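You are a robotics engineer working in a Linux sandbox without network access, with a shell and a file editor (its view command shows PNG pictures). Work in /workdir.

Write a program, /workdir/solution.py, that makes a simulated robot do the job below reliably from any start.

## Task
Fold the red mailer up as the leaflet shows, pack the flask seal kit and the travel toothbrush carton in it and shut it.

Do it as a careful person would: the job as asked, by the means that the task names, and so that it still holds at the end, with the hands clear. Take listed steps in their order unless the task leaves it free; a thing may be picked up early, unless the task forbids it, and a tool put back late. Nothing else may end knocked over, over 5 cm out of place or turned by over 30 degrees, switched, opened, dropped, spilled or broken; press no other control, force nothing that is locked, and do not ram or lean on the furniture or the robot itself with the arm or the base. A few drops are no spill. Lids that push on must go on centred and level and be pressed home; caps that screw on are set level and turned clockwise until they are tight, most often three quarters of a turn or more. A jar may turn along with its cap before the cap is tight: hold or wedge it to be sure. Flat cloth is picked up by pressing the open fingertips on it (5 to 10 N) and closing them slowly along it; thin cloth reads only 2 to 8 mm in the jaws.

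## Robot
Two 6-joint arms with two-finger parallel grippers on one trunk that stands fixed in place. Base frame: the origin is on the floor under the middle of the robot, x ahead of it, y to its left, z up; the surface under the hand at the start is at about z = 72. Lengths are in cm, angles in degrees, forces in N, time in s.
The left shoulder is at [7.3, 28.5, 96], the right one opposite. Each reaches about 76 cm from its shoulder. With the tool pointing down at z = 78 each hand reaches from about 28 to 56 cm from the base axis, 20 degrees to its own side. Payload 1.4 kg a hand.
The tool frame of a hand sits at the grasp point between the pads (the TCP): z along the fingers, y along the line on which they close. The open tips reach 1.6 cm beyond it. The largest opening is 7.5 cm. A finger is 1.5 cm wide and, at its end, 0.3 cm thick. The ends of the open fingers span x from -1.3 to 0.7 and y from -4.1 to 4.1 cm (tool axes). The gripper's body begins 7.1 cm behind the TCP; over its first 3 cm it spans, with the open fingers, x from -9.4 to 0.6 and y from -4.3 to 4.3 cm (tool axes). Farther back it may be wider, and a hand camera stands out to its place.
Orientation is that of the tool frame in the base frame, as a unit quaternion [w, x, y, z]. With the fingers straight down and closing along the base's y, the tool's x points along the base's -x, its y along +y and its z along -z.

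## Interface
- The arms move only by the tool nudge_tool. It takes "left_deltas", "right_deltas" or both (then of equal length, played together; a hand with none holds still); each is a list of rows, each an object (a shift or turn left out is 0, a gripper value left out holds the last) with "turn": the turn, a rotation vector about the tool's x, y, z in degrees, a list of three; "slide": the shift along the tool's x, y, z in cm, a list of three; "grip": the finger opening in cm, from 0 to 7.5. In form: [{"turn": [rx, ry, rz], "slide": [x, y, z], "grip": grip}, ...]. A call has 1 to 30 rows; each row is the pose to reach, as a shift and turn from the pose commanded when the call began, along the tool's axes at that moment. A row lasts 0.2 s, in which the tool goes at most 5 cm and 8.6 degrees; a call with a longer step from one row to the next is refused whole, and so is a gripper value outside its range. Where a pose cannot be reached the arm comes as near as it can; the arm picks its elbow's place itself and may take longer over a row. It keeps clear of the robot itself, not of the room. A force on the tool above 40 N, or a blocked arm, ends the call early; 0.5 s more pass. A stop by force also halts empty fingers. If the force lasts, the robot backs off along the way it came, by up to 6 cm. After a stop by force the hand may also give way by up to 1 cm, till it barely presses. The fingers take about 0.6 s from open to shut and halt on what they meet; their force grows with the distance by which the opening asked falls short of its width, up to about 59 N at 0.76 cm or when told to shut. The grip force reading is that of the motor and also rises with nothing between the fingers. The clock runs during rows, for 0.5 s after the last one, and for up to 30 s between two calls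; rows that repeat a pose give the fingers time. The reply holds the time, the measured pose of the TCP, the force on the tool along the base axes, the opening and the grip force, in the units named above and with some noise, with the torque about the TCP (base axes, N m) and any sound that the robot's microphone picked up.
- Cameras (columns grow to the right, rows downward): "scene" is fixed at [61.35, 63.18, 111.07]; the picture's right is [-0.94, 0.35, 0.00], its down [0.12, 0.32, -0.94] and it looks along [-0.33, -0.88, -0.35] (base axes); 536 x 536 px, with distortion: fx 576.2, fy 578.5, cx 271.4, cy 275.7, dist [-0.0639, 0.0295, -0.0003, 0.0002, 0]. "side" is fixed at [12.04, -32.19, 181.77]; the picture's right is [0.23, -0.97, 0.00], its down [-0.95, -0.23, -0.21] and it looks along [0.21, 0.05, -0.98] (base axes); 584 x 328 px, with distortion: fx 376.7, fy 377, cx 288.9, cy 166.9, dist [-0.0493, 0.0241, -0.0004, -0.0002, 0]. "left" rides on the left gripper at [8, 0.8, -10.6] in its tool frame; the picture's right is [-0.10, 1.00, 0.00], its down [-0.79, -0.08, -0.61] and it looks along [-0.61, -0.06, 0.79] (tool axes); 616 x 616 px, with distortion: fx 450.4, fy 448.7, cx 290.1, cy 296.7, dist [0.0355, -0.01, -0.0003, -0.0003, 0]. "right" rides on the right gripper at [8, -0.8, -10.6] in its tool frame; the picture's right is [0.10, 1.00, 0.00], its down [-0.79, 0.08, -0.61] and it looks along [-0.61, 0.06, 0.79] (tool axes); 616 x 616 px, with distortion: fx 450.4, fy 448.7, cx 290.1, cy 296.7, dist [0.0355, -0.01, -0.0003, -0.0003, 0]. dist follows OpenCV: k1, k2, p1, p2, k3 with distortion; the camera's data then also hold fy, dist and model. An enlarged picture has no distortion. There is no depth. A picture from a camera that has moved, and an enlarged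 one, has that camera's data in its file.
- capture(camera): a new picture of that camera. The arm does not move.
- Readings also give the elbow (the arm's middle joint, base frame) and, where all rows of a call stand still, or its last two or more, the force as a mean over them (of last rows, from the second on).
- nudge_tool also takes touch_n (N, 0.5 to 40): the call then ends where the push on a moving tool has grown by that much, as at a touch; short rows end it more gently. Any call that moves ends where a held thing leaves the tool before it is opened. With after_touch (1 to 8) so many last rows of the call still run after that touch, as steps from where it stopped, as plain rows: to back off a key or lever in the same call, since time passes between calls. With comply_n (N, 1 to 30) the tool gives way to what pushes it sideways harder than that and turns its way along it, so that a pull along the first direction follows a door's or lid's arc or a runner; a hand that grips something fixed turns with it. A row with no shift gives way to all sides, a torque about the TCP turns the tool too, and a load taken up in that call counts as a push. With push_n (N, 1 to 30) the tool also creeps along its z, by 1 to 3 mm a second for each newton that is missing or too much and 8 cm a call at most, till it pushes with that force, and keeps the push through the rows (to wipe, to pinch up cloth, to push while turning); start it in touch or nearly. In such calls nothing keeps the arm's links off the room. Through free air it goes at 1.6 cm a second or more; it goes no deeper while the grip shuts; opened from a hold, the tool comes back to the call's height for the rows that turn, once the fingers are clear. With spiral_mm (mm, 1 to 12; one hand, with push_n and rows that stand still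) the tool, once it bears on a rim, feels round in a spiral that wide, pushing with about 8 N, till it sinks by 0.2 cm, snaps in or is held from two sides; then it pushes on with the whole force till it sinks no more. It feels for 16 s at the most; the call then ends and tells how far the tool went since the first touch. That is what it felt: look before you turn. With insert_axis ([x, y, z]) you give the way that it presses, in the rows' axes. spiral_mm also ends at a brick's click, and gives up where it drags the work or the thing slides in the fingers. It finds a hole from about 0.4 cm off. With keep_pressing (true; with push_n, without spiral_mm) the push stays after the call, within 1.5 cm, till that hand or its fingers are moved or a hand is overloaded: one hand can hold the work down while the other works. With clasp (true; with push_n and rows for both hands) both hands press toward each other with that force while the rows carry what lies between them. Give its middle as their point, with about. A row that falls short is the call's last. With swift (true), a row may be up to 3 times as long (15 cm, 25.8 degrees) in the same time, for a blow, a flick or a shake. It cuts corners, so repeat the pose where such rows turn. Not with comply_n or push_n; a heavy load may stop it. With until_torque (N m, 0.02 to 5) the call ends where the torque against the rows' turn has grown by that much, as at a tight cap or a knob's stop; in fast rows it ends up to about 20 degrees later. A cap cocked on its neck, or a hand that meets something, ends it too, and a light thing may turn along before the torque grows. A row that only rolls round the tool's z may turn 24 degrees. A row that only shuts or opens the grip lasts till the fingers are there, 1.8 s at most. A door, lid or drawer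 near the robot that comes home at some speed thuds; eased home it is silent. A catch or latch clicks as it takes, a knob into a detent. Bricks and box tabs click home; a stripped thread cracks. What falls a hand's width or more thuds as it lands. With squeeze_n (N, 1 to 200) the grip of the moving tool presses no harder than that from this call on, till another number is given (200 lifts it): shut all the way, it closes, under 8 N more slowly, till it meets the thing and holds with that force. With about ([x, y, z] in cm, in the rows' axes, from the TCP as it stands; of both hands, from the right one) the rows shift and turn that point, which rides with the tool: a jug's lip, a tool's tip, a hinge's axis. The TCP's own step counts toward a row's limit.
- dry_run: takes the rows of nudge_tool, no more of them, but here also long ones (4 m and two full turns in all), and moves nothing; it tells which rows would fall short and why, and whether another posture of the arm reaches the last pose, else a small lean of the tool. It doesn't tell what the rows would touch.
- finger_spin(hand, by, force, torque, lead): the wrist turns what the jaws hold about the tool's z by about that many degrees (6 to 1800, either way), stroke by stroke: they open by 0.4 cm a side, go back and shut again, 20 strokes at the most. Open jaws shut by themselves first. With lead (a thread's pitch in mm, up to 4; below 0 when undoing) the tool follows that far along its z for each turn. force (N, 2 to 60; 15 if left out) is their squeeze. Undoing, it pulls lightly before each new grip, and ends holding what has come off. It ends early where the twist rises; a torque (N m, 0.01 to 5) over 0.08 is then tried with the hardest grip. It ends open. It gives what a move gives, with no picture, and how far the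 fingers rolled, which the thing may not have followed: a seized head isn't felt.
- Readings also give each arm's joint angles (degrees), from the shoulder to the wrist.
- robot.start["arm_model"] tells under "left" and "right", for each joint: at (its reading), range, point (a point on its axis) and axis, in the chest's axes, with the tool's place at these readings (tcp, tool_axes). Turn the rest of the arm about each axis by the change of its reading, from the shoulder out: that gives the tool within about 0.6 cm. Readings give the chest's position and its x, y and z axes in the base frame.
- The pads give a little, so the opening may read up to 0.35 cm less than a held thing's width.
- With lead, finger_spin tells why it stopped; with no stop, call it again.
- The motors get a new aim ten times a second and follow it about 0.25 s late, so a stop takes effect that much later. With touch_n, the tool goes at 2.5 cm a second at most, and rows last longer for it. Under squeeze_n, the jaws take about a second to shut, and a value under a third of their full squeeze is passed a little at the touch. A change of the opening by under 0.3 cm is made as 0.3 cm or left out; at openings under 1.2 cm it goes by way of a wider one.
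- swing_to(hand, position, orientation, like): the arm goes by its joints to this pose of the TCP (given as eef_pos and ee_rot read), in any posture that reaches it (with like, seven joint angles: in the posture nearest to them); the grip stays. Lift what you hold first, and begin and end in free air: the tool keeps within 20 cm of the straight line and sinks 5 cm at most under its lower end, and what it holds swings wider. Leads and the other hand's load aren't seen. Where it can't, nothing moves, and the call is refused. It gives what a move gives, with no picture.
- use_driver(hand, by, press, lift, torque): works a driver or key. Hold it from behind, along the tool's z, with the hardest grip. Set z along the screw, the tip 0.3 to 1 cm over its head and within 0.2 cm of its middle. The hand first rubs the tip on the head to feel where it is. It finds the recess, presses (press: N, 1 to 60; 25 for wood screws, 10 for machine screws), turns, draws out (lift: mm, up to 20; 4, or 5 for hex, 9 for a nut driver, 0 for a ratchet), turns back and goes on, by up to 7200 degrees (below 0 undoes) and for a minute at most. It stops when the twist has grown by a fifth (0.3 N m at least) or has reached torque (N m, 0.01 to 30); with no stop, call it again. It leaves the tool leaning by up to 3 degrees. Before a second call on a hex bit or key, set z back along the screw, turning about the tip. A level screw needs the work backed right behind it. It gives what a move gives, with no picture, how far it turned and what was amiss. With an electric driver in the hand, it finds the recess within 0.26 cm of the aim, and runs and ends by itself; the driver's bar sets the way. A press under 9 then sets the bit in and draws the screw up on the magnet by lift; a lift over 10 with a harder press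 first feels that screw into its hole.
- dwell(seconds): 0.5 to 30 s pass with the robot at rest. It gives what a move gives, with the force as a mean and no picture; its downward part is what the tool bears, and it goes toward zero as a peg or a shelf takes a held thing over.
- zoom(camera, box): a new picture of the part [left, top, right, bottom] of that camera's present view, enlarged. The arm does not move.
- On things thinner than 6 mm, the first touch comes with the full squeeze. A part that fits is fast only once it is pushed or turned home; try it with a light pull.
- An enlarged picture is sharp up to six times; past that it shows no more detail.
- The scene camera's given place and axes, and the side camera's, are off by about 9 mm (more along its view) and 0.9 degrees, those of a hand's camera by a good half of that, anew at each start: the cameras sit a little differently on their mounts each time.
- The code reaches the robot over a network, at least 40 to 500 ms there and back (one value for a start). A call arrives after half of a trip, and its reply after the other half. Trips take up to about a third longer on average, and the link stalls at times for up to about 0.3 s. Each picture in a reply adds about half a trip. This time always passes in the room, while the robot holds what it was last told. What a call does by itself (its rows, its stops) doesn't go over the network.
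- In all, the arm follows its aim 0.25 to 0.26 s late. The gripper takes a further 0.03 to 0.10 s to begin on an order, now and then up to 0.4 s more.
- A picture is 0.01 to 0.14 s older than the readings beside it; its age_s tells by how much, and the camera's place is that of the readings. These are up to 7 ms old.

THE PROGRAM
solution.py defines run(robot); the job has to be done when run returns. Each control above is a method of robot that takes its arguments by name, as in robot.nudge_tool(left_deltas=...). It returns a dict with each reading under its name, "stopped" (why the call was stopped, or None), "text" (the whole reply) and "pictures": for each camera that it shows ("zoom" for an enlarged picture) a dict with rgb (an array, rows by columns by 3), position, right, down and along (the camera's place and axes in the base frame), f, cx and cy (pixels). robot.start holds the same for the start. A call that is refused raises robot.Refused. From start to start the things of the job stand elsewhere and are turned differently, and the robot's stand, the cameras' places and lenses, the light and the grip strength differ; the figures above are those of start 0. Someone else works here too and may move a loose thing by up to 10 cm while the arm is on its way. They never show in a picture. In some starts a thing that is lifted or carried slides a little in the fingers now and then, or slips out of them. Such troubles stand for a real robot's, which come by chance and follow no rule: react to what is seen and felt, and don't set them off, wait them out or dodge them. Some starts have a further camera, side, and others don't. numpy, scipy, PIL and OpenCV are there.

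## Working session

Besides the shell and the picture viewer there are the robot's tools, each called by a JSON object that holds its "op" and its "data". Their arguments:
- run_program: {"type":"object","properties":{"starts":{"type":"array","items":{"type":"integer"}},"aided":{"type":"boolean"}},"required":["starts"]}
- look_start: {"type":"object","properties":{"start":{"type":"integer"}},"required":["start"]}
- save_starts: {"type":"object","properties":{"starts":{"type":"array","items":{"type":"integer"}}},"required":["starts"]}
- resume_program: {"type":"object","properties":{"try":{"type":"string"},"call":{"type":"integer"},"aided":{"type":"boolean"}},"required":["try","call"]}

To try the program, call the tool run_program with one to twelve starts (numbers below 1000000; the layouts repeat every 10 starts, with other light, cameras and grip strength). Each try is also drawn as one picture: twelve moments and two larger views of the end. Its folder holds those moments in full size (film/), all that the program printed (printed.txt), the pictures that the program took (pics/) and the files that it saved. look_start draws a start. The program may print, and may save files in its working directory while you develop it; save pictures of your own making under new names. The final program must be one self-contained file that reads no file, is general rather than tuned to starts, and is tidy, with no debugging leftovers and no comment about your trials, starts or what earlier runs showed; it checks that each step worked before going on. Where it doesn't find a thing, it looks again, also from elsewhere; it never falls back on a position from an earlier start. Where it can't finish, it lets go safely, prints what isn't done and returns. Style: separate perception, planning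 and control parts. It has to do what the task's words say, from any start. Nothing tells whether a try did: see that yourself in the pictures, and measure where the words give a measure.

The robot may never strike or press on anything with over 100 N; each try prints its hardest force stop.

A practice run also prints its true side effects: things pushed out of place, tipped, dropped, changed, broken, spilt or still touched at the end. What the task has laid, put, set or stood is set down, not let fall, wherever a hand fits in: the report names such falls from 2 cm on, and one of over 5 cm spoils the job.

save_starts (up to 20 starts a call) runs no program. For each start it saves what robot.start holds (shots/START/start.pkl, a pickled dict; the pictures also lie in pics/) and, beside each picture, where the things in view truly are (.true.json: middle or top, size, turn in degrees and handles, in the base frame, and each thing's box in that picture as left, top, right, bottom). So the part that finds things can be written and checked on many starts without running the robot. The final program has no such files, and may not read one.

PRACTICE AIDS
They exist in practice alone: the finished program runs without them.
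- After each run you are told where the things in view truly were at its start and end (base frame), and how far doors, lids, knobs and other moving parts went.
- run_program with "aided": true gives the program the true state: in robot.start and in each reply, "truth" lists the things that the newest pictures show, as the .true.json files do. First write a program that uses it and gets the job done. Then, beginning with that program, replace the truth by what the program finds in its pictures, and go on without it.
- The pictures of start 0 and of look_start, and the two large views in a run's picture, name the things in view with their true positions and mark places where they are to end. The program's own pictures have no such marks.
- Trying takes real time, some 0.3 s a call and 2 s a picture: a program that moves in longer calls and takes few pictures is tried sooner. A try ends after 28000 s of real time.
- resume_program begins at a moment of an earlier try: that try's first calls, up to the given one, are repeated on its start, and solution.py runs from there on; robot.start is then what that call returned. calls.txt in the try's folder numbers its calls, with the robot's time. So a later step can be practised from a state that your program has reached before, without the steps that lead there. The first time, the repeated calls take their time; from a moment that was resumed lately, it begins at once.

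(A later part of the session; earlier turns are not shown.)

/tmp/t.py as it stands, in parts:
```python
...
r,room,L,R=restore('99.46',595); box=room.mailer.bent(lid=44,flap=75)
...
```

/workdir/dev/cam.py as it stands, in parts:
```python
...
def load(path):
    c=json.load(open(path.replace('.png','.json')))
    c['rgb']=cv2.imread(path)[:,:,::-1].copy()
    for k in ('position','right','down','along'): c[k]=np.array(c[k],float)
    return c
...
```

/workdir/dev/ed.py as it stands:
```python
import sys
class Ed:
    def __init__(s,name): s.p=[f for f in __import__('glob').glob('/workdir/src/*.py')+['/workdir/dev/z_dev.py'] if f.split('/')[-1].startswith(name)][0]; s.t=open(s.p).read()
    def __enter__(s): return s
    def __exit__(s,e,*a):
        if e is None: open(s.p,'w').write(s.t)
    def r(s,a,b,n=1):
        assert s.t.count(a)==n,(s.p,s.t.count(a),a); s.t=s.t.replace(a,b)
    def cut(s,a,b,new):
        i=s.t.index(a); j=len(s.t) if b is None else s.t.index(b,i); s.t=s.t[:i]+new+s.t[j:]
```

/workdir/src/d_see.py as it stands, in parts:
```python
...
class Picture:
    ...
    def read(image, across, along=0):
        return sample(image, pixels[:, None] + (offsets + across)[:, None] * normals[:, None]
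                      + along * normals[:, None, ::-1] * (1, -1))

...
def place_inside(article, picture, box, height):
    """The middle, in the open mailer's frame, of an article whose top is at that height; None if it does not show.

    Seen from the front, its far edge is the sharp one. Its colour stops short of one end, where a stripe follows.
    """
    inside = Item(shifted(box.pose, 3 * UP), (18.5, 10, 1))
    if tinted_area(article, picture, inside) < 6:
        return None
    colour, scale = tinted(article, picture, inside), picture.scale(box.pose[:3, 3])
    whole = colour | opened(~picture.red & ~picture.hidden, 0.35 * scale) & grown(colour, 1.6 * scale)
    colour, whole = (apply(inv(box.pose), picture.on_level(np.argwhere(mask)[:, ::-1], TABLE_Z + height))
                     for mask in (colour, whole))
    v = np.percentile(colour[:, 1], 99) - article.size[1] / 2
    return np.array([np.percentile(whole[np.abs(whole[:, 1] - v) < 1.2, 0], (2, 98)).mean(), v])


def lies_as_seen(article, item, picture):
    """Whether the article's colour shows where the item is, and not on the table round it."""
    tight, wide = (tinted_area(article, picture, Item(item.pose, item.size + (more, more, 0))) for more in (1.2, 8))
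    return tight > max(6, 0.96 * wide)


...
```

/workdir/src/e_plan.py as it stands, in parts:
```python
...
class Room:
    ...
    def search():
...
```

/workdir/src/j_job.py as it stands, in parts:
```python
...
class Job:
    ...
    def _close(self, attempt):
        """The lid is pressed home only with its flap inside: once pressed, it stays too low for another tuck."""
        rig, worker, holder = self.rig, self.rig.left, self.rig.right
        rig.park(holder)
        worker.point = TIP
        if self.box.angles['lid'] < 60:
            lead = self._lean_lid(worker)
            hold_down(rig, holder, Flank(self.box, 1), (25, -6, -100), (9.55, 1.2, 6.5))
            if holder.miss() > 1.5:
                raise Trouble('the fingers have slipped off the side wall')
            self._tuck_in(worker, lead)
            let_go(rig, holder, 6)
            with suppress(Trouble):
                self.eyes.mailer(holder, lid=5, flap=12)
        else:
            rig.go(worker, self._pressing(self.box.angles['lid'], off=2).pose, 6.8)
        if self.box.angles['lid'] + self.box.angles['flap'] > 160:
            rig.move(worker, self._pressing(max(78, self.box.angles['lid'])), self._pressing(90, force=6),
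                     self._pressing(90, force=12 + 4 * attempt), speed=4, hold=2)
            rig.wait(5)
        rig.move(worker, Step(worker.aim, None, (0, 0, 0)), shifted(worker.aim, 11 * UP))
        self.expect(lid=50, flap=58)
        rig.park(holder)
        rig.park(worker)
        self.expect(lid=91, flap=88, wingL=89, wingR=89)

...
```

```bash
cd /workdir; cat > /tmp/e.py <<'EOF'
exec(open('dev/ed.py').read())
with Ed('d_') as e:
    e.cut("    v = np.percentile(colour[:, 1], 99)", "\n\ndef lies_as_seen", '''    u = np.percentile(whole[:, 0], (1.5, 98.5)).mean()
    middle = colour[np.argsort(np.abs(colour[:, 0] - u))[:len(colour) // 4]]
    return np.array([u, np.percentile(middle[:, 1], 99) - article.size[1] / 2])
''')
with Ed('j_') as e:
    e.r("(25, -6, -100)","(27, -13, -100)")
EOF
python3 /tmp/e.py; sed -i '/^r,room,L,R=restore/,$d' /tmp/t.py; python3 /tmp/t.py; dev/mk "RESUME=[('098_start46',543,7),('098_start43',575,7)]; LAST=9; VERBOSE=('_recentre',); SPY='scene'; ACTIONS=4"
```

```text
99.46 [-0.4  0.3] [-0.4  0.3] [-0.2  0.1] [-0.2  0.1] [-0.4 -0. ]
100.43 [-0.   0.2] [-0.1  0.2] [-0. -0.]
98.40 [-0.1 -0.1]
98.41 [-0.  -0.1]
98.42 [-0.1 -0. ]
98.43 [-0.1 -0.1]
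98.44 [ 0.  -0.1]
98.45 [-0.  -0.2]
98.46 [-0. -0.]
98.47 [ 0. -0.]
98.48 [-0.2 -0.3]
98.49 [-0.1 -0.1]
```

{"op": "resume_program", "data": {"try": "098_start46", "call": 543, "aided": true}}

```text
start 46: the program ran to its end; ended at 1723 s after 82 calls; force stops 0; side effects: none; picture: runs/101_start46/film.png
truly, at the start (base frame, cm): red mailer middle [44.7, -3.1, 72.1], turned 180.0 degrees; flask seal kit middle [55.3, 23.2, 72.9], turned 89.0 degrees; red mailer inside top [44.7, -3.5, 72.3], turned 180.0 degrees; travel toothbrush carton middle [39.6, -40.7, 72.9], turned 108.0 degrees; red mailer right front ear middle [33.0, 5.1, 72.1], turned to -0.0 degrees (shut 90.0, open 0.0); red mailer right outer wall middle [31.7, -3.1, 72.1], turned to -0.0 degrees (shut 90.0, open 0.0); red mailer front wall middle [44.7, 5.2, 72.1], turned to 0.0 degrees (shut 90.0, open 0.0); red mailer right wall top middle [28.2, -3.1, 72.1], turned to -0.0 degrees (shut 90.0, open 0.0); red mailer right inner wall middle [24.8, -3.1, 72.1], turned to -0.0 degrees (shut 90.0, open 0.0); red mailer right lid wing middle [33.7, -19.5, 72.1], turned to 0.0 degrees (shut 90.0, open 0.0); red mailer right back ear middle [33.0, -11.2, 72.1], turned to 0.0 degrees (shut 90.0, open 0.0); red mailer back wall middle [44.7, -11.4, 72.1], turned to -0.0 degrees (shut 90.0, open 0.0); red mailer lid middle [44.7, -19.5, 72.1], turned to -0.0 degrees (shut 90.0, open 0.0); red mailer left front ear middle [56.5, 5.0, 72.1], turned to -0.0 degrees (shut 90.0, open 0.0); red mailer tuck flap middle [44.7, -27.3, 72.1], turned to -0.0 degrees (shut 90.0, open 0.0); red mailer left outer wall middle [57.7, -3.1, 72.1], turned to -0.0 degrees (shut 90.0, open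 0.0)
truly, at the end (base frame, cm): red mailer middle [41.1, 0.0, 72.1], turned -59.0 degrees; flask seal kit middle [41.0, 0.2, 73.2], turned 30.0 degrees; red mailer inside top [41.4, 0.2, 72.3], turned -59.0 degrees; travel toothbrush carton middle [41.1, -0.4, 75.0], turned -59.0 degrees; red mailer left wall top middle [36.2, 8.2, 78.5], turned to 85.5 degrees (shut 90.0, open 0.0); red mailer left outer wall middle [36.0, 8.5, 75.3], turned to 89.6 degrees (shut 90.0, open 0.0); red mailer left lid wing middle [36.7, 7.6, 75.9], turned to 89.1 degrees (shut 90.0, open 0.0); red mailer right wall top middle [45.9, -8.1, 78.4], turned to 94.0 degrees (shut 90.0, open 0.0); red mailer right outer wall middle [46.1, -8.4, 75.3], turned to 89.6 degrees (shut 90.0, open 0.0); red mailer right inner wall middle [45.7, -7.8, 75.3], turned to 85.3 degrees (shut 90.0, open 0.0); red mailer front wall middle [36.6, -2.6, 75.3], turned to 89.2 degrees (shut 90.0, open 0.0); red mailer tuck flap middle [36.9, -2.5, 75.2], turned to 88.1 degrees (shut 90.0, open 0.0); leaflet middle [72.7, -43.6, 85.3], turned -93.0 degrees; red mailer back wall middle [45.4, 2.6, 75.3], turned to 91.2 degrees (shut 90.0, open 0.0); red mailer lid middle [41.1, 0.1, 78.2], turned to 91.4 degrees (shut 90.0, open 0.0)
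truly, parts that move: red mailer right front ear turns from 90 (shut) to 0 (open) degrees: -0 at the start, -0 to 90 on the way, 89.4 at the end; red mailer right outer wall turns from 90 (shut) to 0 (open) degrees: -0 at the start, -0 to 90.4 on the way, 89.6 at the end; red mailer front wall turns from 90 (shut) to 0 (open) degrees: 0 at the start, 0 to 89.6 on the way, 89.2 at the end; red mailer right wall top turns from 90 (shut) to 0 (open) degrees: -0 at the start, -0 to 94.2 on the way, 94 at the end; red mailer right inner wall turns from 90 (shut) to 0 (open) degrees: -0 at the start, -0 to 94 on the way, 85.3 at the end; red mailer right lid wing turns from 90 (shut) to 0 (open) degrees: 0 at the start, 0 to 89 on the way, 89 at the end; red mailer right back ear turns from 90 (shut) to 0 (open) degrees: 0 at the start, 0 to 0 on the way, 0 at the end; red mailer back wall turns from 90 (shut) to 0 (open) degrees: -0 at the start, -0 to 91.2 on the way, 91.2 at the end
```

```bash
cd /workdir; cut -c1-130 runs/101_start46/log.txt
```

```text
resumed 098_start46 543 1550.3
   inside purple True [2.21, -0.23] 547  g(-0.2 0.1 1.2 -90) p(2.6 -0.5 3.0 -1 tilt8)
== _recentre [] 0 call 547 t 1559.3
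   inside purple True [2.21, -0.23] 549  g(-0.2 0.1 1.2 -90) p(2.6 -0.5 3.0 -1 tilt8)
      553 l at [0.9, -0.3, 4.8] aim [1.1, -0.2, 4.9] F [0, 0, 1] o 4.58
      554 l at [1.2, -0.2, 5.1] aim [1.3, -0.1, 5.0] F [-2, -1, 1] o 4.58
      555 l at [1.1, -0.2, 3.0] aim [1.3, -0.1, 3.0] F [0, -1, 1] o 4.58
          true (0.1 -0.1 -1)  back=89 front=90 feL=89 feR=89 iL=94 iR=94 lid=-11 oL=90 oR=90 tL=86 tR=85 wR=85  g(-0.2 0.1 1.2 -90
      557 l at [1.1, -0.1, 2.8] aim [1.3, -0.1, 3.0] F [-2, -1, 0] o 3.22
          true (0.1 0.1 -1)    g(-0.2 0.1 1.2 -90) p(2.5 -0.1 3.1 2 tilt7)
      560 l at [-1.0, -0.3, 3.0] aim [-0.9, -0.1, 3.0] F [-1, -1, 1] o 3.22
          true (0.1 0.1 -1)  wL=88  g(-0.2 0.1 1.2 -90) p(0.5 -0.2 3.3 1 tilt6)
      562 l at [-1.0, -0.3, 3.0] aim [-0.9, -0.1, 3.0] F [-1, 0, 1] o 3.22
          true (0.1 0.1 -1)    g(-0.2 0.1 1.2 -90) p(0.5 -0.2 3.3 1 tilt6)
      564 l at [-1.0, -0.3, 2.9] aim [-0.9, -0.1, 3.0] F [-2, -1, 1] o 4.32
          true (0.1 0.1 -1)    g(-0.2 0.1 1.2 -90) p(0.3 -0.2 3.0 1)
      566 l at [-1.1, -0.2, 7.9] aim [-1.1, -0.2, 7.9] F [-3, -2, -2] o 4.32
          true (0.1 0.1 -1)  flap=64  g(-0.2 0.1 1.2 -90) p(0.3 -0.2 3.0 1)
#572  box 40.5 0.5 -59 err(-0.1 0.1 1)    g(-0.2 0.1 1.2 -90) p(0.3 -0.2 3.0 1)
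   inside purple True [0.47, -0.25] 575  g(-0.2 0.1 1.2 -90) p(0.3 -0.2 3.0 1)
== _close [] 0 call 575 t 1607.7
#614 _close box 40.6 0.2 -59 err(0.1 0.1 -0)  lid=64/64 flap=112/114 wR=85/88  g(-0.2 0.1 1.2 -90) p(0.3 -0.2 3.0 1)
#623  box 40.4 0.2 -59 err(-0.0 -0.1 -0)  lid=90/91 flap=88/88  g(-0.2 0.0 1.2 89) p(0.3 -0.2 3.0 0)
DONE call 625 t 1723.1
```

```bash
cd /workdir; sed -n '/^== _roll_side \[-1\] 0/,/^== _roll_side \[1\]/p' runs/098_start45/verbose.txt | sed -n '/^#310/,$p' | cut -c1-105 | sed 's/^ *//' | grep -v " r at"
```

```text
#310 _roll_side box 40.9 -0.7 -91 err(0.1 0.1 -0)  oL=19/20 
313 l at [-11.5, 5.9, 11.6] aim [-11.5, 6.3, 11.9] F [-2, 4, -3] o 0.0
314 l at [-16.6, 9.6, 12.0] aim [-16.5, 9.6, 12.1] F [1, -4, 1] o 0.0
317 l at [-8.6, -2.2, 7.3] aim [-9.7, -2.2, 7.5] F [-3, -3, 1] o 7.18
318 l at [-8.9, -2.2, 5.2] aim [-9.6, -2.2, 5.0] F [1, 0, 4] o 7.18
320 l at [-9.1, -2.5, 1.6] aim [-9.6, -2.2, 2.0] F [1, 0, 3] o 3.59
stopped stopped in row 3 (left hand): the held thing left the tool; the commanded pose is now the measure
323 l at [-9.7, -2.6, 2.7] aim [-9.5, -2.2, 3.2] F [1, 1, -6] o 1.33
323 l at [-9.7, -2.6, 2.7] aim [-9.5, -2.2, 3.2] F [1, 1, -6] o 1.33
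324 l at [-9.7, -2.6, 2.7] aim [-9.5, -2.2, 3.2] F [-1, -1, 0] o 0.86
326 l at [-10.0, -3.0, 1.8] aim [-9.5, -2.2, 2.2] F [-1, -2, 23] o 0.86
327 l at [-9.7, -2.4, 2.5] aim [-9.5, -2.2, 2.2] F [-1, 0, 4] o 0.86
328 l at [-9.6, -2.5, 2.6] aim [-9.5, -2.2, 2.2] F [0, 0, 1] o 1.56
329 l at [-9.5, -2.4, 3.0] aim [-9.5, -2.2, 3.2] F [0, -1, 0] o 1.64
330 l at [-9.8, -2.4, 3.1] aim [-9.5, -2.2, 3.2] F [0, 1, 0] o 0.86
332 l at [-10.0, -3.0, 2.1] aim [-9.5, -2.2, 2.2] F [-1, -2, 28] o 0.86
333 l at [-9.7, -2.4, 2.9] aim [-9.5, -2.2, 2.2] F [-2, -4, 6] o 0.86
334 l at [-9.6, -2.3, 3.0] aim [-9.5, -2.2, 2.2] F [0, 0, 0] o 1.56
335 l at [-9.5, -2.3, 3.2] aim [-9.5, -2.2, 3.2] F [-4, -4, -1] o 1.48
336 l at [-9.8, -2.3, 3.2] aim [-9.5, -2.2, 3.2] F [0, 0, 0] o 0.86
338 l at [-10.1, -2.9, 2.3] aim [-9.5, -2.2, 2.2] F [1, 1, 31] o 0.86
339 l at [-9.7, -2.3, 3.1] aim [-9.5, -2.2, 2.2] F [-2, -2, 8] o 0.86
340 l at [-9.6, -2.3, 3.2] aim [-9.5, -2.2, 2.2] F [1, 0, 1] o 1.56
341 l at [-9.4, -2.0, 3.1] aim [-9.5, -2.2, 2.5] F [0, 0, 2] o 2.96
342 l at [-9.5, -2.3, 8.8] aim [-9.5, -2.2, 8.5] F [-1, 0, -5] o 2.96
#345 _roll_side box 40.9 -0.4 -91 err(0.1 0.1 -1)  iL=55/66 
TROUBLE the side wall has sprung open logged:2379 _roll_side:2103
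346 l at [-9.1, -7.0, 21.2] aim [-9.1, -7.0, 21.1] F [0, 1, -1] o 7.49
#355  box 40.9 -0.3 -91 err(0.0 0.1 -1)  front=85/86 back=85/85 beL=89/82 oL=52/52 iL=58/66 
== _roll_side [-1] 1 call 355 t 994.8
364 l at [-11.3, 5.6, 11.6] aim [-11.5, 5.9, 11.9] F [-1, 4, -2] o 0.0
365 l at [-16.5, 9.4, 12.2] aim [-16.5, 9.3, 12.2] F [3, -6, 1] o 0.0
368 l at [-7.1, -2.3, 6.4] aim [-7.3, -2.4, 6.1] F [-4, -2, 1] o 5.69
369 l at [-8.2, -2.5, 4.8] aim [-8.2, -2.2, 4.8] F [-1, 0, 3] o 5.23
371 l at [-9.6, -2.7, 1.6] aim [-9.6, -2.2, 2.0] F [1, 0, 0] o 3.63
372 l at [-9.3, -2.8, 2.9] aim [-9.5, -2.2, 3.2] F [-1, -2, 0] o 1.52
373 l at [-9.4, -2.8, 3.0] aim [-9.5, -2.2, 3.2] F [0, 1, 0] o 0.86
375 l at [-9.8, -3.4, 2.0] aim [-9.5, -2.2, 2.2] F [1, 1, 28] o 0.86
376 l at [-9.5, -2.7, 2.8] aim [-9.5, -2.2, 2.2] F [-1, -3, 7] o 0.86
377 l at [-9.4, -2.7, 2.9] aim [-9.5, -2.2, 2.2] F [1, 1, 0] o 1.56
378 l at [-9.4, -2.6, 3.1] aim [-9.5, -2.2, 3.2] F [1, 0, -2] o 1.48
379 l at [-9.5, -2.7, 3.1] aim [-9.5, -2.2, 3.2] F [0, 0, 0] o 0.86
381 l at [-9.6, -3.4, 2.2] aim [-9.5, -2.2, 2.2] F [-3, -4, 30] o 0.86
382 l at [-9.5, -2.6, 3.0] aim [-9.5, -2.2, 2.2] F [-1, -3, 7] o 0.86
383 l at [-9.5, -2.7, 3.0] aim [-9.5, -2.2, 2.2] F [0, 0, 0] o 1.56
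384 l at [-9.4, -2.5, 3.2] aim [-9.5, -2.2, 3.2] F [0, -1, -2] o 1.48
385 l at [-9.5, -2.5, 3.2] aim [-9.5, -2.2, 3.2] F [0, 0, 0] o 0.86
387 l at [-9.6, -3.3, 2.2] aim [-9.5, -2.2, 2.2] F [-1, -1, 30] o 0.86
388 l at [-9.5, -2.5, 3.0] aim [-9.5, -2.2, 2.2] F [-2, -3, 7] o 0.86
389 l at [-9.5, -2.5, 3.1] aim [-9.5, -2.2, 2.2] F [0, 0, 0] o 1.56
390 l at [-9.3, -2.2, 2.9] aim [-9.5, -2.2, 2.5] F [0, 0, 2] o 2.96
391 l at [-9.3, -2.0, 8.6] aim [-9.5, -2.2, 8.5] F [-1, -1, -3] o 2.96
#393 _roll_side box 40.9 -0.4 -91 err(0.1 0.1 -0)  tL=75/70 iL=103/107 
395 l at [-11.5, 5.7, 11.6] aim [-11.5, 6.0, 11.9] F [-1, 5, -3] o 0.0
396 l at [-16.5, 9.2, 12.3] aim [-16.5, 9.3, 12.2] F [2, -5, 1] o 0.0
399 l at [-9.2, 0.3, 7.3] aim [-9.3, 0.5, 7.4] F [-1, 1, 1] o 0.0
400 l at [-9.4, 0.5, 7.4] aim [-9.4, 0.6, 7.5] F [-1, -3, 0] o 0.0
401 l at [-9.4, 0.0, 6.2] aim [-9.4, 0.6, 6.8] F [1, 0, 22] o 0.0
402 l at [-9.5, 0.4, 11.0] aim [-9.5, 0.4, 10.7] F [-5, -6, -1] o 0.0
#409  box 40.8 -0.3 -91 err(0.1 -0.0 -1)  front=85/86 back=87/87 beL=88/83 oL=50/50 iL=56/66 
== _roll_side [-1] 2 call 409 t 1156.7
417 l at [-11.4, 5.7, 11.7] aim [-11.5, 5.9, 11.9] F [-1, 5, -2] o 0.0
418 l at [-16.5, 9.2, 12.4] aim [-16.5, 9.2, 12.2] F [3, -7, 2] o 0.0
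421 l at [-7.1, -2.3, 6.4] aim [-7.3, -2.4, 6.0] F [-4, -2, 2] o 5.97
422 l at [-8.3, -2.5, 4.8] aim [-8.2, -2.2, 4.8] F [-1, -2, 3] o 5.15
424 l at [-9.5, -2.5, 1.7] aim [-9.6, -2.2, 2.0] F [0, 0, 2] o 3.55
425 l at [-9.4, -2.5, 2.9] aim [-9.5, -2.2, 3.2] F [0, 0, -2] o 1.48
426 l at [-9.6, -2.6, 3.0] aim [-9.5, -2.2, 3.2] F [0, 0, 0] o 0.9
428 l at [-9.7, -3.3, 2.0] aim [-9.5, -2.2, 2.2] F [-2, -1, 28] o 0.9
429 l at [-9.5, -2.5, 2.8] aim [-9.5, -2.2, 2.2] F [0, -1, 6] o 0.9
430 l at [-9.5, -2.5, 2.8] aim [-9.5, -2.2, 2.2] F [0, 0, 0] o 1.6
431 l at [-9.3, -2.1, 3.4] aim [-9.5, -2.2, 3.2] F [2, 4, -1] o 1.6
432 l at [-9.5, -2.1, 3.3] aim [-9.5, -2.2, 3.2] F [0, 0, 0] o 0.9
434 l at [-9.6, -2.9, 2.3] aim [-9.5, -2.2, 2.2] F [-1, -2, 30] o 0.9
>> 435 _roll_over heard: click
435 l at [-9.5, -2.1, 3.2] aim [-9.5, -2.2, 2.2] F [-3, -5, 7] o 0.9
436 l at [-9.5, -2.1, 3.2] aim [-9.5, -2.2, 2.2] F [0, 0, 0] o 1.6
437 l at [-9.4, -2.3, 2.8] aim [-9.5, -2.2, 2.5] F [-1, 0, 1] o 3.0
438 l at [-9.6, -2.3, 8.5] aim [-9.5, -2.2, 8.5] F [-2, -3, -3] o 3.0
#440 _roll_side box 41.1 -0.2 -91 err(0.1 -0.0 -1) tilt1  tL=75/80 iL=103/100 
442 l at [-9.4, -1.8, 7.2] aim [-9.3, -1.5, 7.4] F [-1, 1, 1] o 0.0
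443 l at [-9.3, -1.4, 7.5] aim [-9.2, -1.3, 7.6] F [-1, -2, 1] o 0.0
444 l at [-9.3, -1.7, 6.5] aim [-9.2, -1.3, 6.9] F [1, 0, 15] o 0.0
445 l at [-9.3, -1.3, 11.0] aim [-9.4, -1.6, 10.8] F [1, 1, -1] o 0.0
#452  box 41.0 -0.2 -91 err(0.1 0.0 -1)  front=87/88 back=89/88 oL=90/90 iL=87/94 
== _roll_side [1] 0 call 452 t 1282.6
```

```bash
cd /workdir; cat > /tmp/s.py <<'EOF'
import glob,re,ast
for d in sorted(glob.glob('runs/09[48]_start*')):
    L=open(d+'/verbose.txt').read().split('\n'); out=[]
    for i,l in enumerate(L):
        if l.startswith('== _roll_side'): out.append('\n  %s %s#%s:'%(d[-2:],'L' if '[-1]' in l else 'R',l.split()[3])); on=True
        m=re.match(r'\s+(\d+) (\w) at (\[.*?\]) aim \[-?9.5, -2.2, 2.2\] F (\[.*?\]) o (\S+)',l)
        if m and ast.literal_eval(m[4])[2]>15:
            p=ast.literal_eval(m[3]); q=next(ast.literal_eval(re.search(r'at (\[.*?\])',x)[1]) for x in L[i-1::-1] if ' at ' in x)
            out.append('o%s u%.1f>%.1f v%+.1f w%.1f>%.1f F%d'%(m[5][1:],abs(q[0]),abs(p[0]),p[1]-q[1],q[2],p[2],ast.literal_eval(m[4])[2]))
        if 'click' in l: out.append('CLICK' if '_roll_over' in l else 'late')
    print(*out,end='')
EOF
python3 /tmp/s.py
```

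```text
  30 L#0: CLICK o.92 u9.7>10.0 v-0.5 w2.6>1.4 F24 
  30 R#0: CLICK o.92 u9.8>10.2 v-0.5 w2.5>1.1 F21
  31 L#0: o.86 u9.6>9.8 v-0.7 w3.3>2.2 F29 o.88 u9.6>9.8 v-0.8 w3.2>2.2 F28 CLICK o.92 u9.7>9.8 v-0.8 w3.2>1.1 F20 
  31 R#0: o.86 u9.8>10.0 v-0.7 w2.6>1.8 F27 CLICK o.9 u9.7>10.1 v-0.6 w3.3>2.3 F31
  32 L#0: o.86 u9.8>10.3 v-0.7 w2.7>2.0 F29 o.86 u9.8>10.3 v-0.7 w3.0>2.3 F31 o.86 u9.8>10.3 v-0.6 w3.1>2.4 F32 
  32 L#1: CLICK o.91 u9.6>10.1 v-0.6 w2.8>1.9 F27 
  32 R#0: o.86 u9.7>10.0 v-0.7 w2.8>2.0 F30 o.87 u9.7>10.0 v-0.8 w3.2>2.4 F29 CLICK o.89 u9.7>10.0 v-0.7 w3.3>2.5 F32
  34 L#0: o.88 u9.5>10.1 v-0.5 w3.1>2.5 F31 CLICK o.91 u9.7>10.2 v-0.6 w3.0>2.3 F28 
  34 R#0: o.88 u9.6>9.9 v-0.8 w2.9>1.8 F27 o.88 u9.7>9.9 v-0.9 w3.2>2.1 F28 CLICK o.94 u9.6>9.9 v-0.8 w3.2>1.3 F22
  35 L#0: o.86 u9.8>9.9 v-0.5 w2.8>2.0 F27 CLICK o.9 u9.7>10.0 v-0.7 w3.0>2.0 F27 
  35 R#0: o.86 u9.8>10.0 v-0.6 w2.4>1.5 F25 o.86 u9.7>10.0 v-0.7 w3.2>2.1 F30 o.86 u9.8>10.0 v-0.7 w3.0>2.0 F29 
  35 R#1: CLICK o.94 u9.5>9.8 v-0.4 w2.9>1.7 F26
  36 L#0: o.86 u9.8>9.8 v-0.6 w2.9>2.0 F27 CLICK o.92 u9.7>9.9 v-0.7 w3.0>1.8 F25 
  36 R#0: CLICK o.95 u9.8>10.1 v-0.4 w2.6>1.7 F26
  37 L#0: CLICK o.9 u9.7>10.0 v-0.4 w2.6>1.8 F26 
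  37 R#0: CLICK o.9 u9.8>10.1 v-0.5 w2.9>2.0 F27
  38 L#0: CLICK o.89 u9.7>9.9 v-0.8 w3.4>2.2 F26 
  38 R#0: CLICK o.89 u9.6>10.1 v-0.5 w2.7>1.8 F27
  39 L#0: CLICK o.89 u9.6>9.8 v-0.3 w2.7>1.9 F25 
  39 R#0: o.89 u9.7>9.7 v-0.8 w3.4>2.3 F28 o.89 u9.7>9.8 v-0.9 w3.2>2.1 F27 CLICK o.89 u9.7>9.9 v-0.8 w3.4>2.0 F27
  40 L#0: o.87 u9.7>10.0 v-0.4 w2.8>1.9 F27 o.87 u9.7>10.1 v-0.6 w3.1>2.1 F28 o.87 u9.7>10.1 v-0.6 w3.0>2.0 F28 
  40 L#1: o.87 u9.5>9.9 v-0.7 w3.0>2.0 F28 o.87 u9.5>9.9 v-0.6 w3.1>2.1 F28 o.87 u9.5>9.8 v-0.6 w3.2>2.2 F30 late 
  40 R#0: CLICK o.91 u9.7>10.1 v-0.5 w2.7>1.8 F27
  41 L#0: o.86 u9.9>10.0 v-0.5 w2.8>1.9 F27 o.86 u9.8>9.9 v-0.7 w3.1>2.2 F28 o.86 u9.8>10.0 v-0.8 w3.2>2.2 F28 
  41 L#1: o.86 u9.5>9.7 v-0.8 w3.1>2.1 F28 CLICK o.9 u9.5>9.7 v-0.7 w3.0>1.9 F26 
  41 R#0: CLICK o.9 u9.8>10.2 v-0.6 w2.6>1.7 F26
  42 L#0: o.86 u9.8>10.3 v-0.6 w3.0>2.3 F30 o.86 u9.8>10.2 v-0.7 w3.1>2.4 F33 CLICK o.94 u9.9>10.2 v-0.7 w3.2>2.1 F30 
  42 R#0: CLICK o.91 u9.8>10.1 v-0.6 w2.8>1.8 F27
  43 L#0: o.86 u9.8>10.0 v-0.7 w2.6>1.7 F27 CLICK o.9 u9.8>10.0 v-0.6 w3.0>1.9 F26 
  43 R#0: o.86 u9.8>10.1 v-0.6 w3.0>2.1 F29 CLICK o.9 u9.8>10.1 v-0.7 w3.1>2.1 F28
  44 L#0: o.86 u9.8>10.3 v-0.5 w2.7>2.1 F31 CLICK o.94 u9.8>10.2 v-0.6 w3.1>1.8 F26 
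  44 R#0: o.86 u9.8>10.0 v-0.6 w2.8>1.9 F27 o.86 u9.8>10.1 v-0.8 w3.2>2.2 F30 o.89 u9.8>10.1 v-0.8 w3.0>2.0 F26 late
  45 L#0: o.86 u9.7>10.0 v-0.4 w2.7>1.8 F23 o.86 u9.8>10.0 v-0.6 w3.1>2.1 F28 o.86 u9.8>10.1 v-0.6 w3.2>2.3 F31 
  45 L#1: o.86 u9.4>9.8 v-0.6 w3.0>2.0 F28 o.86 u9.5>9.6 v-0.7 w3.1>2.2 F30 o.86 u9.5>9.6 v-0.8 w3.2>2.2 F30 
  45 L#2: o.9 u9.6>9.7 v-0.7 w3.0>2.0 F28 o.9 u9.5>9.6 v-0.8 w3.3>2.3 F30 CLICK 
  45 R#0: o.86 u9.7>10.0 v-0.5 w2.7>1.9 F26 o.86 u9.7>10.0 v-0.7 w3.3>2.2 F28 CLICK o.9 u9.8>10.1 v-0.6 w3.1>2.0 F27
  46 L#0: CLICK o.92 u10.0>10.0 v-0.6 w2.7>1.7 F25 
  46 R#0: CLICK o.9 u9.7>9.9 v-0.4 w2.3>1.5 F26
  47 L#0: CLICK o.91 u9.9>10.2 v-0.4 w2.6>1.9 F27 
  47 R#0: CLICK o.93 u9.8>10.1 v-0.7 w3.2>2.0 F27
  48 L#0: CLICK o.92 u9.8>9.8 v-0.5 w2.7>1.7 F24 
  48 R#0: o.86 u9.8>10.2 v-0.6 w2.7>2.0 F27 o.86 u9.7>10.2 v-0.6 w3.2>2.5 F30 CLICK o.89 u9.7>10.2 v-0.6 w3.1>2.2 F29
  49 L#0: o.85 u9.7>9.9 v-0.6 w2.9>1.8 F28 o.85 u9.6>9.9 v-0.6 w3.1>2.1 F29 CLICK o.9 u9.7>10.0 v-0.7 w3.2>2.1 F27 
  49 R#0: o.88 u9.8>9.9 v-0.8 w3.2>2.0 F27 o.87 u9.8>10.0 v-0.9 w3.2>2.0 F27 CLICK o.94 u9.8>9.9 v-0.8 w3.3>1.9 F27
```

```bash
cd /workdir; cat > /tmp/s2.py <<'EOF'
import glob,pickle,numpy as np
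n=0
for d in sorted(glob.glob('runs/09[48]_start*')):
    try: L=pickle.load(open(d+'/looks.pkl','rb'))
    except Exception: continue
    for l in L:
        e,g=l['expected'],l['got']; dd=np.hypot(e[0]-g[0],e[1]-g[1]); dy=(e[2]-g[2]+180)%360-180; n+=1
        if dd>1.5 or abs(dy)>4: print(d[-11:],l['pictures'][-1]['n'],l['caller'],'%.1f %.0f'%(dd,dy),np.round(g[:3]),'back %.0f'%e[3]['back'])
print(n)
EOF
python3 /tmp/s2.py; grep -h "NOT still\|slipped out" runs/0[89][0-9]_start*/log.txt | sort | uniq -c | head -20
```

```text
094_start34 204  1.5 7 [ 43.   7. 168.] back 85
094_start38 118  0.9 -6 [  43.   10. -176.] back -0
094_start39 120  5.1 -27 [  48.   10. -155.] back -1
094_start39 132  1.7 -6 [  45.    9. -176.] back -1
098_start40 133  0.8 -4 [  43.   10. -178.] back -0
098_start42 194  1.7 -6 [  42.    7. -172.] back 10
098_start44 208  1.2 6 [ 43.   7. 171.] back 85
098_start46 137  2.1 3 [ 45.   8. 175.] back -0
098_start49 120  1.8 -9 [  45.    9. -173.] back -1
613
      1    NOT still there 410
      1    NOT still there 422
      1    NOT still there 425
      1    NOT still there 426
      1    NOT still there 430
      1    NOT still there 436
      1    NOT still there 440
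      1    NOT still there 446
      1    NOT still there 453
      1    NOT still there 454
      1    NOT still there 467
      1    NOT still there 469
      1    NOT still there 470
      1    NOT still there 480
      1    NOT still there 483
      1    NOT still there 484
      1    NOT still there 494
      1    NOT still there 497
      1    NOT still there 498
      1    NOT still there 508
```

```bash
cd /workdir; wc -l src/*.py; grep -n "_roll_over" -n src/*.py; sed -n '/def roll_sides/,/def pack/p' src/j_job.py
```

```text
   123 src/a_geom.py
   215 src/b_robot.py
   105 src/c_box.py
   451 src/d_see.py
   118 src/e_plan.py
   186 src/f_rig.py
   298 src/g_moves.py
   131 src/h_look.py
   141 src/i_skills.py
   549 src/j_job.py
  2317 total
src/j_job.py:299:    def _roll_over(self, side):
src/j_job.py:356:            self._roll_over(side)
    def roll_sides(self):
        for side, letter in ((-1, 'L'), (1, 'R')):
            self.bring_to(FACING)
            clicks = self.rig.clicks
            self.until(lambda: self.rig.clicks > clicks and self._is_rolled(side), partial(self._roll_side, side), 4,
                       **{'outer' + letter: 4, 'inner' + letter: 8, 'front': 4, 'back': 4})

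    # --- packing ---

    def _put_in(self, article, yaws, _):
        item, floor = self.eyes.item(article), self.room.floor(article)
        self._carry(article, [self.box.pose @ pose(rot(UP, yaw), (0, v, floor + item.size[2] / 2))
                              for v in (0.1, -0.4) for yaw in yaws], 7.3 - floor)

    def pack(self):
```

```bash
cd /workdir; cat dev/mock3.py; cat /tmp/s.py; cat dev/mk
```

```text
# kinematic dry run with perfect eyes: python3 dev/mock3.py seed...
import sys,glob,pickle,time,traceback,collections,os
os.environ['OMP_NUM_THREADS']=os.environ['OPENBLAS_NUM_THREADS']='1'
exec(compile(''.join(open(f).read() for f in sorted(glob.glob('/workdir/src/[a-j]_*.py'))),'solution.py','exec'))
LAY=[((34.9,-13.3,-64),(46.3,14.6,47),(29.6,-39,44)),((44.7,-8.7,-168),(47.6,17.2,-114),(41.7,-53.1,-21)),((45.7,-7.1,-82),(49.7,29.4,-55),(35.4,-37.1,-119)),((45.6,-2,-33),(36.4,27.3,81),(45,-31.4,48)),((45.6,6.1,-102),(56.2,40.2,0),(52.6,-21.5,20)),((37.6,-3.2,-121),(39,17.9,44),(36.4,-32.4,-157)),((44.7,-3.1,180),(55.3,23.2,89),(39.6,-40.7,108)),((45.8,-12.2,-125),(41.7,11.8,-44),(46.1,-41.4,-32)),((35.9,4.6,-110),(39,37,34),(41.1,-35.6,34)),((48.8,11.6,-146),(43,41.6,-86),(32.1,-31.7,136))]
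def caller(): return next((f.name for f in traceback.extract_stack()[::-1] if f.name in vars(Job)),'survey')+('/go' if 'go' in [f.name for f in traceback.extract_stack()] else '')
class Robot:
    class Refused(Exception): pass
    def __init__(s,n): s.start=pickle.load(open(f'/workdir/shots/{n}/start.pkl','rb'))
    def __getattr__(s,k): return lambda **kw: dict(text='',stopped=None)
Rig0,Job0=Rig,Job
class Rig(Rig0):
    width=0
    def picture(s,c): return None
    def _send(s,rows,options):
        Rig0._send(s,rows,options); sq=options.get('squeeze_n')
        if sq: s.width={9:3.2,12:W.get('width'),20:0.95,200:0}.get(sq,0.27); s.clicks+=sq==20
        C={a:a.balls(a.pose,a.opening) for a in s.arms}; who=caller()
        for a,steps in rows.items():
            T=np.array([t.pose for t in steps]); a.pose=a.aim; a.q=a.errors.readings(a.aim)
            if any(t.grip is not None for t in steps): a.opening=max(a.grip,s.width if sq else 0)
            if a.margin(T).min()<0: print('  q',who,np.round(a.errors.readings(T)[a.margin(T).argmin()]),np.round(a.errors.offset))
            C[a]=a.balls(T,a.opening); G=s.room.gaps(C[a])
            for k,v in (('margin',a.margin(T).min()),('table',(G['table']-BALL_RADII)[:,BALL_DEPTH<0].min()),('zone',min((G[k]-BALL_RADII).min() for k in KEEP_OUT))): S[k,who]=min(S.get((k,who),99),v)
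        S['arms',who]=min(S.get(('arms',who),99),arms_gap(*C.values()).min())
W={}; S={}
def track_mailer(e,pictures,doubts):
    k=0.25 if 'blank' not in W else 1
    b=e.at(e.x+rng.normal(0,.3),e.y+rng.normal(0,.35),e.yaw+rng.normal(0,.8)).bent(**{n:e.angles[n]+rng.normal(0,1.5) for n in doubts if n!='base'})
    return b,Verdict(0,1,True)
def search_mailer(*a): return Mailer(*W['lay'][0]),1
def lies_as_seen(*a): return True
def tinted_area(*a): return 9
def place_inside(a,*_): return np.array([rng.choice([0,0,2.7,-2.7]),-0.5])
def cands(article,pictures):
    W['width']=article.size[1]; it=job.room.items.get(article)
    if it is None: x,y,yaw=W['lay'][1+(article is CARTON)]; it=Item(shifted(on_table(x+rng.normal(0,1),y+rng.normal(0,1),yaw),.9*UP),np.array(article.size))
    return [(1,it)]
Lookout._candidates=staticmethod(cands)
def cal(s,p):
    for a in s.rig.arms: a.recalibrate(Errors(a.kin,0.8*rng.normal(size=24)*Errors.SPREAD+np.r_[np.zeros(15),0.4,0.2,np.zeros(7)]))
    return True
Lookout._calibrate=cal
class Job(Job0):
    def until(s,done,action,tries=3,**d):
        def f(i):
            try: action(i)
            except Trouble as e: print(seed,'TROUBLE',getattr(action,'func',action).__name__,e,[x.name for x in traceback.extract_tb(sys.exc_info()[2])][-4:-1],flush=True); raise
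        Job0.until(s,done,f,tries,**d)
Job.__dict__
def caller(): 
    st=[f.name for f in traceback.extract_stack()]
    return next((n for n in st[::-1] if n in vars(Job0)),'survey')+('/go' if 'go' in st else '')
for seed in map(int,sys.argv[1:]):
    rng=np.random.default_rng(seed); W['lay']=LAY[seed%10]; t0=time.time(); job=Job(Robot(seed%20))
    for name,step in job.steps():
        try: step()
        except Trouble as e: print(seed,'FAILED',name,e,[x.name for x in traceback.extract_tb(sys.exc_info()[2])][-5:-1]); break
    print(seed,'%.0fs'%(time.time()-t0),end='; ',flush=True)
print()
for kind,lim in (('margin',4),('table',0.6),('zone',0.5),('arms',2)): print(kind,' '.join('%s:%.1f'%(w,v) for (k,w),v in sorted(S.items(),key=lambda i:i[1]) if k==kind and v<lim))
import glob,re,ast
for d in sorted(glob.glob('runs/09[48]_start*')):
    L=open(d+'/verbose.txt').read().split('\n'); out=[]
    for i,l in enumerate(L):
        if l.startswith('== _roll_side'): out.append('\n  %s %s#%s:'%(d[-2:],'L' if '[-1]' in l else 'R',l.split()[3])); on=True
        m=re.match(r'\s+(\d+) (\w) at (\[.*?\]) aim \[-?9.5, -2.2, 2.2\] F (\[.*?\]) o (\S+)',l)
        if m and ast.literal_eval(m[4])[2]>15:
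            p=ast.literal_eval(m[3]); q=next(ast.literal_eval(re.search(r'at (\[.*?\])',x)[1]) for x in L[i-1::-1] if ' at ' in x)
            out.append('o%s u%.1f>%.1f v%+.1f w%.1f>%.1f F%d'%(m[5][1:],abs(q[0]),abs(p[0]),p[1]-q[1],q[2],p[2],ast.literal_eval(m[4])[2]))
        if 'click' in l: out.append('CLICK' if '_roll_over' in l else 'late')
    print(*out,end='')
#!/bin/bash
# dev/mk "RESUME=None; LAST=9; VERBOSE=()"
cd /workdir; (cat src/[a-j]_*.py dev/z_dev.py; echo "RESUME=None; LAST=9; VERBOSE=(); SPY=None; ACTIONS=999"; echo "$1") > solution.py; python3 -m py_compile solution.py
```

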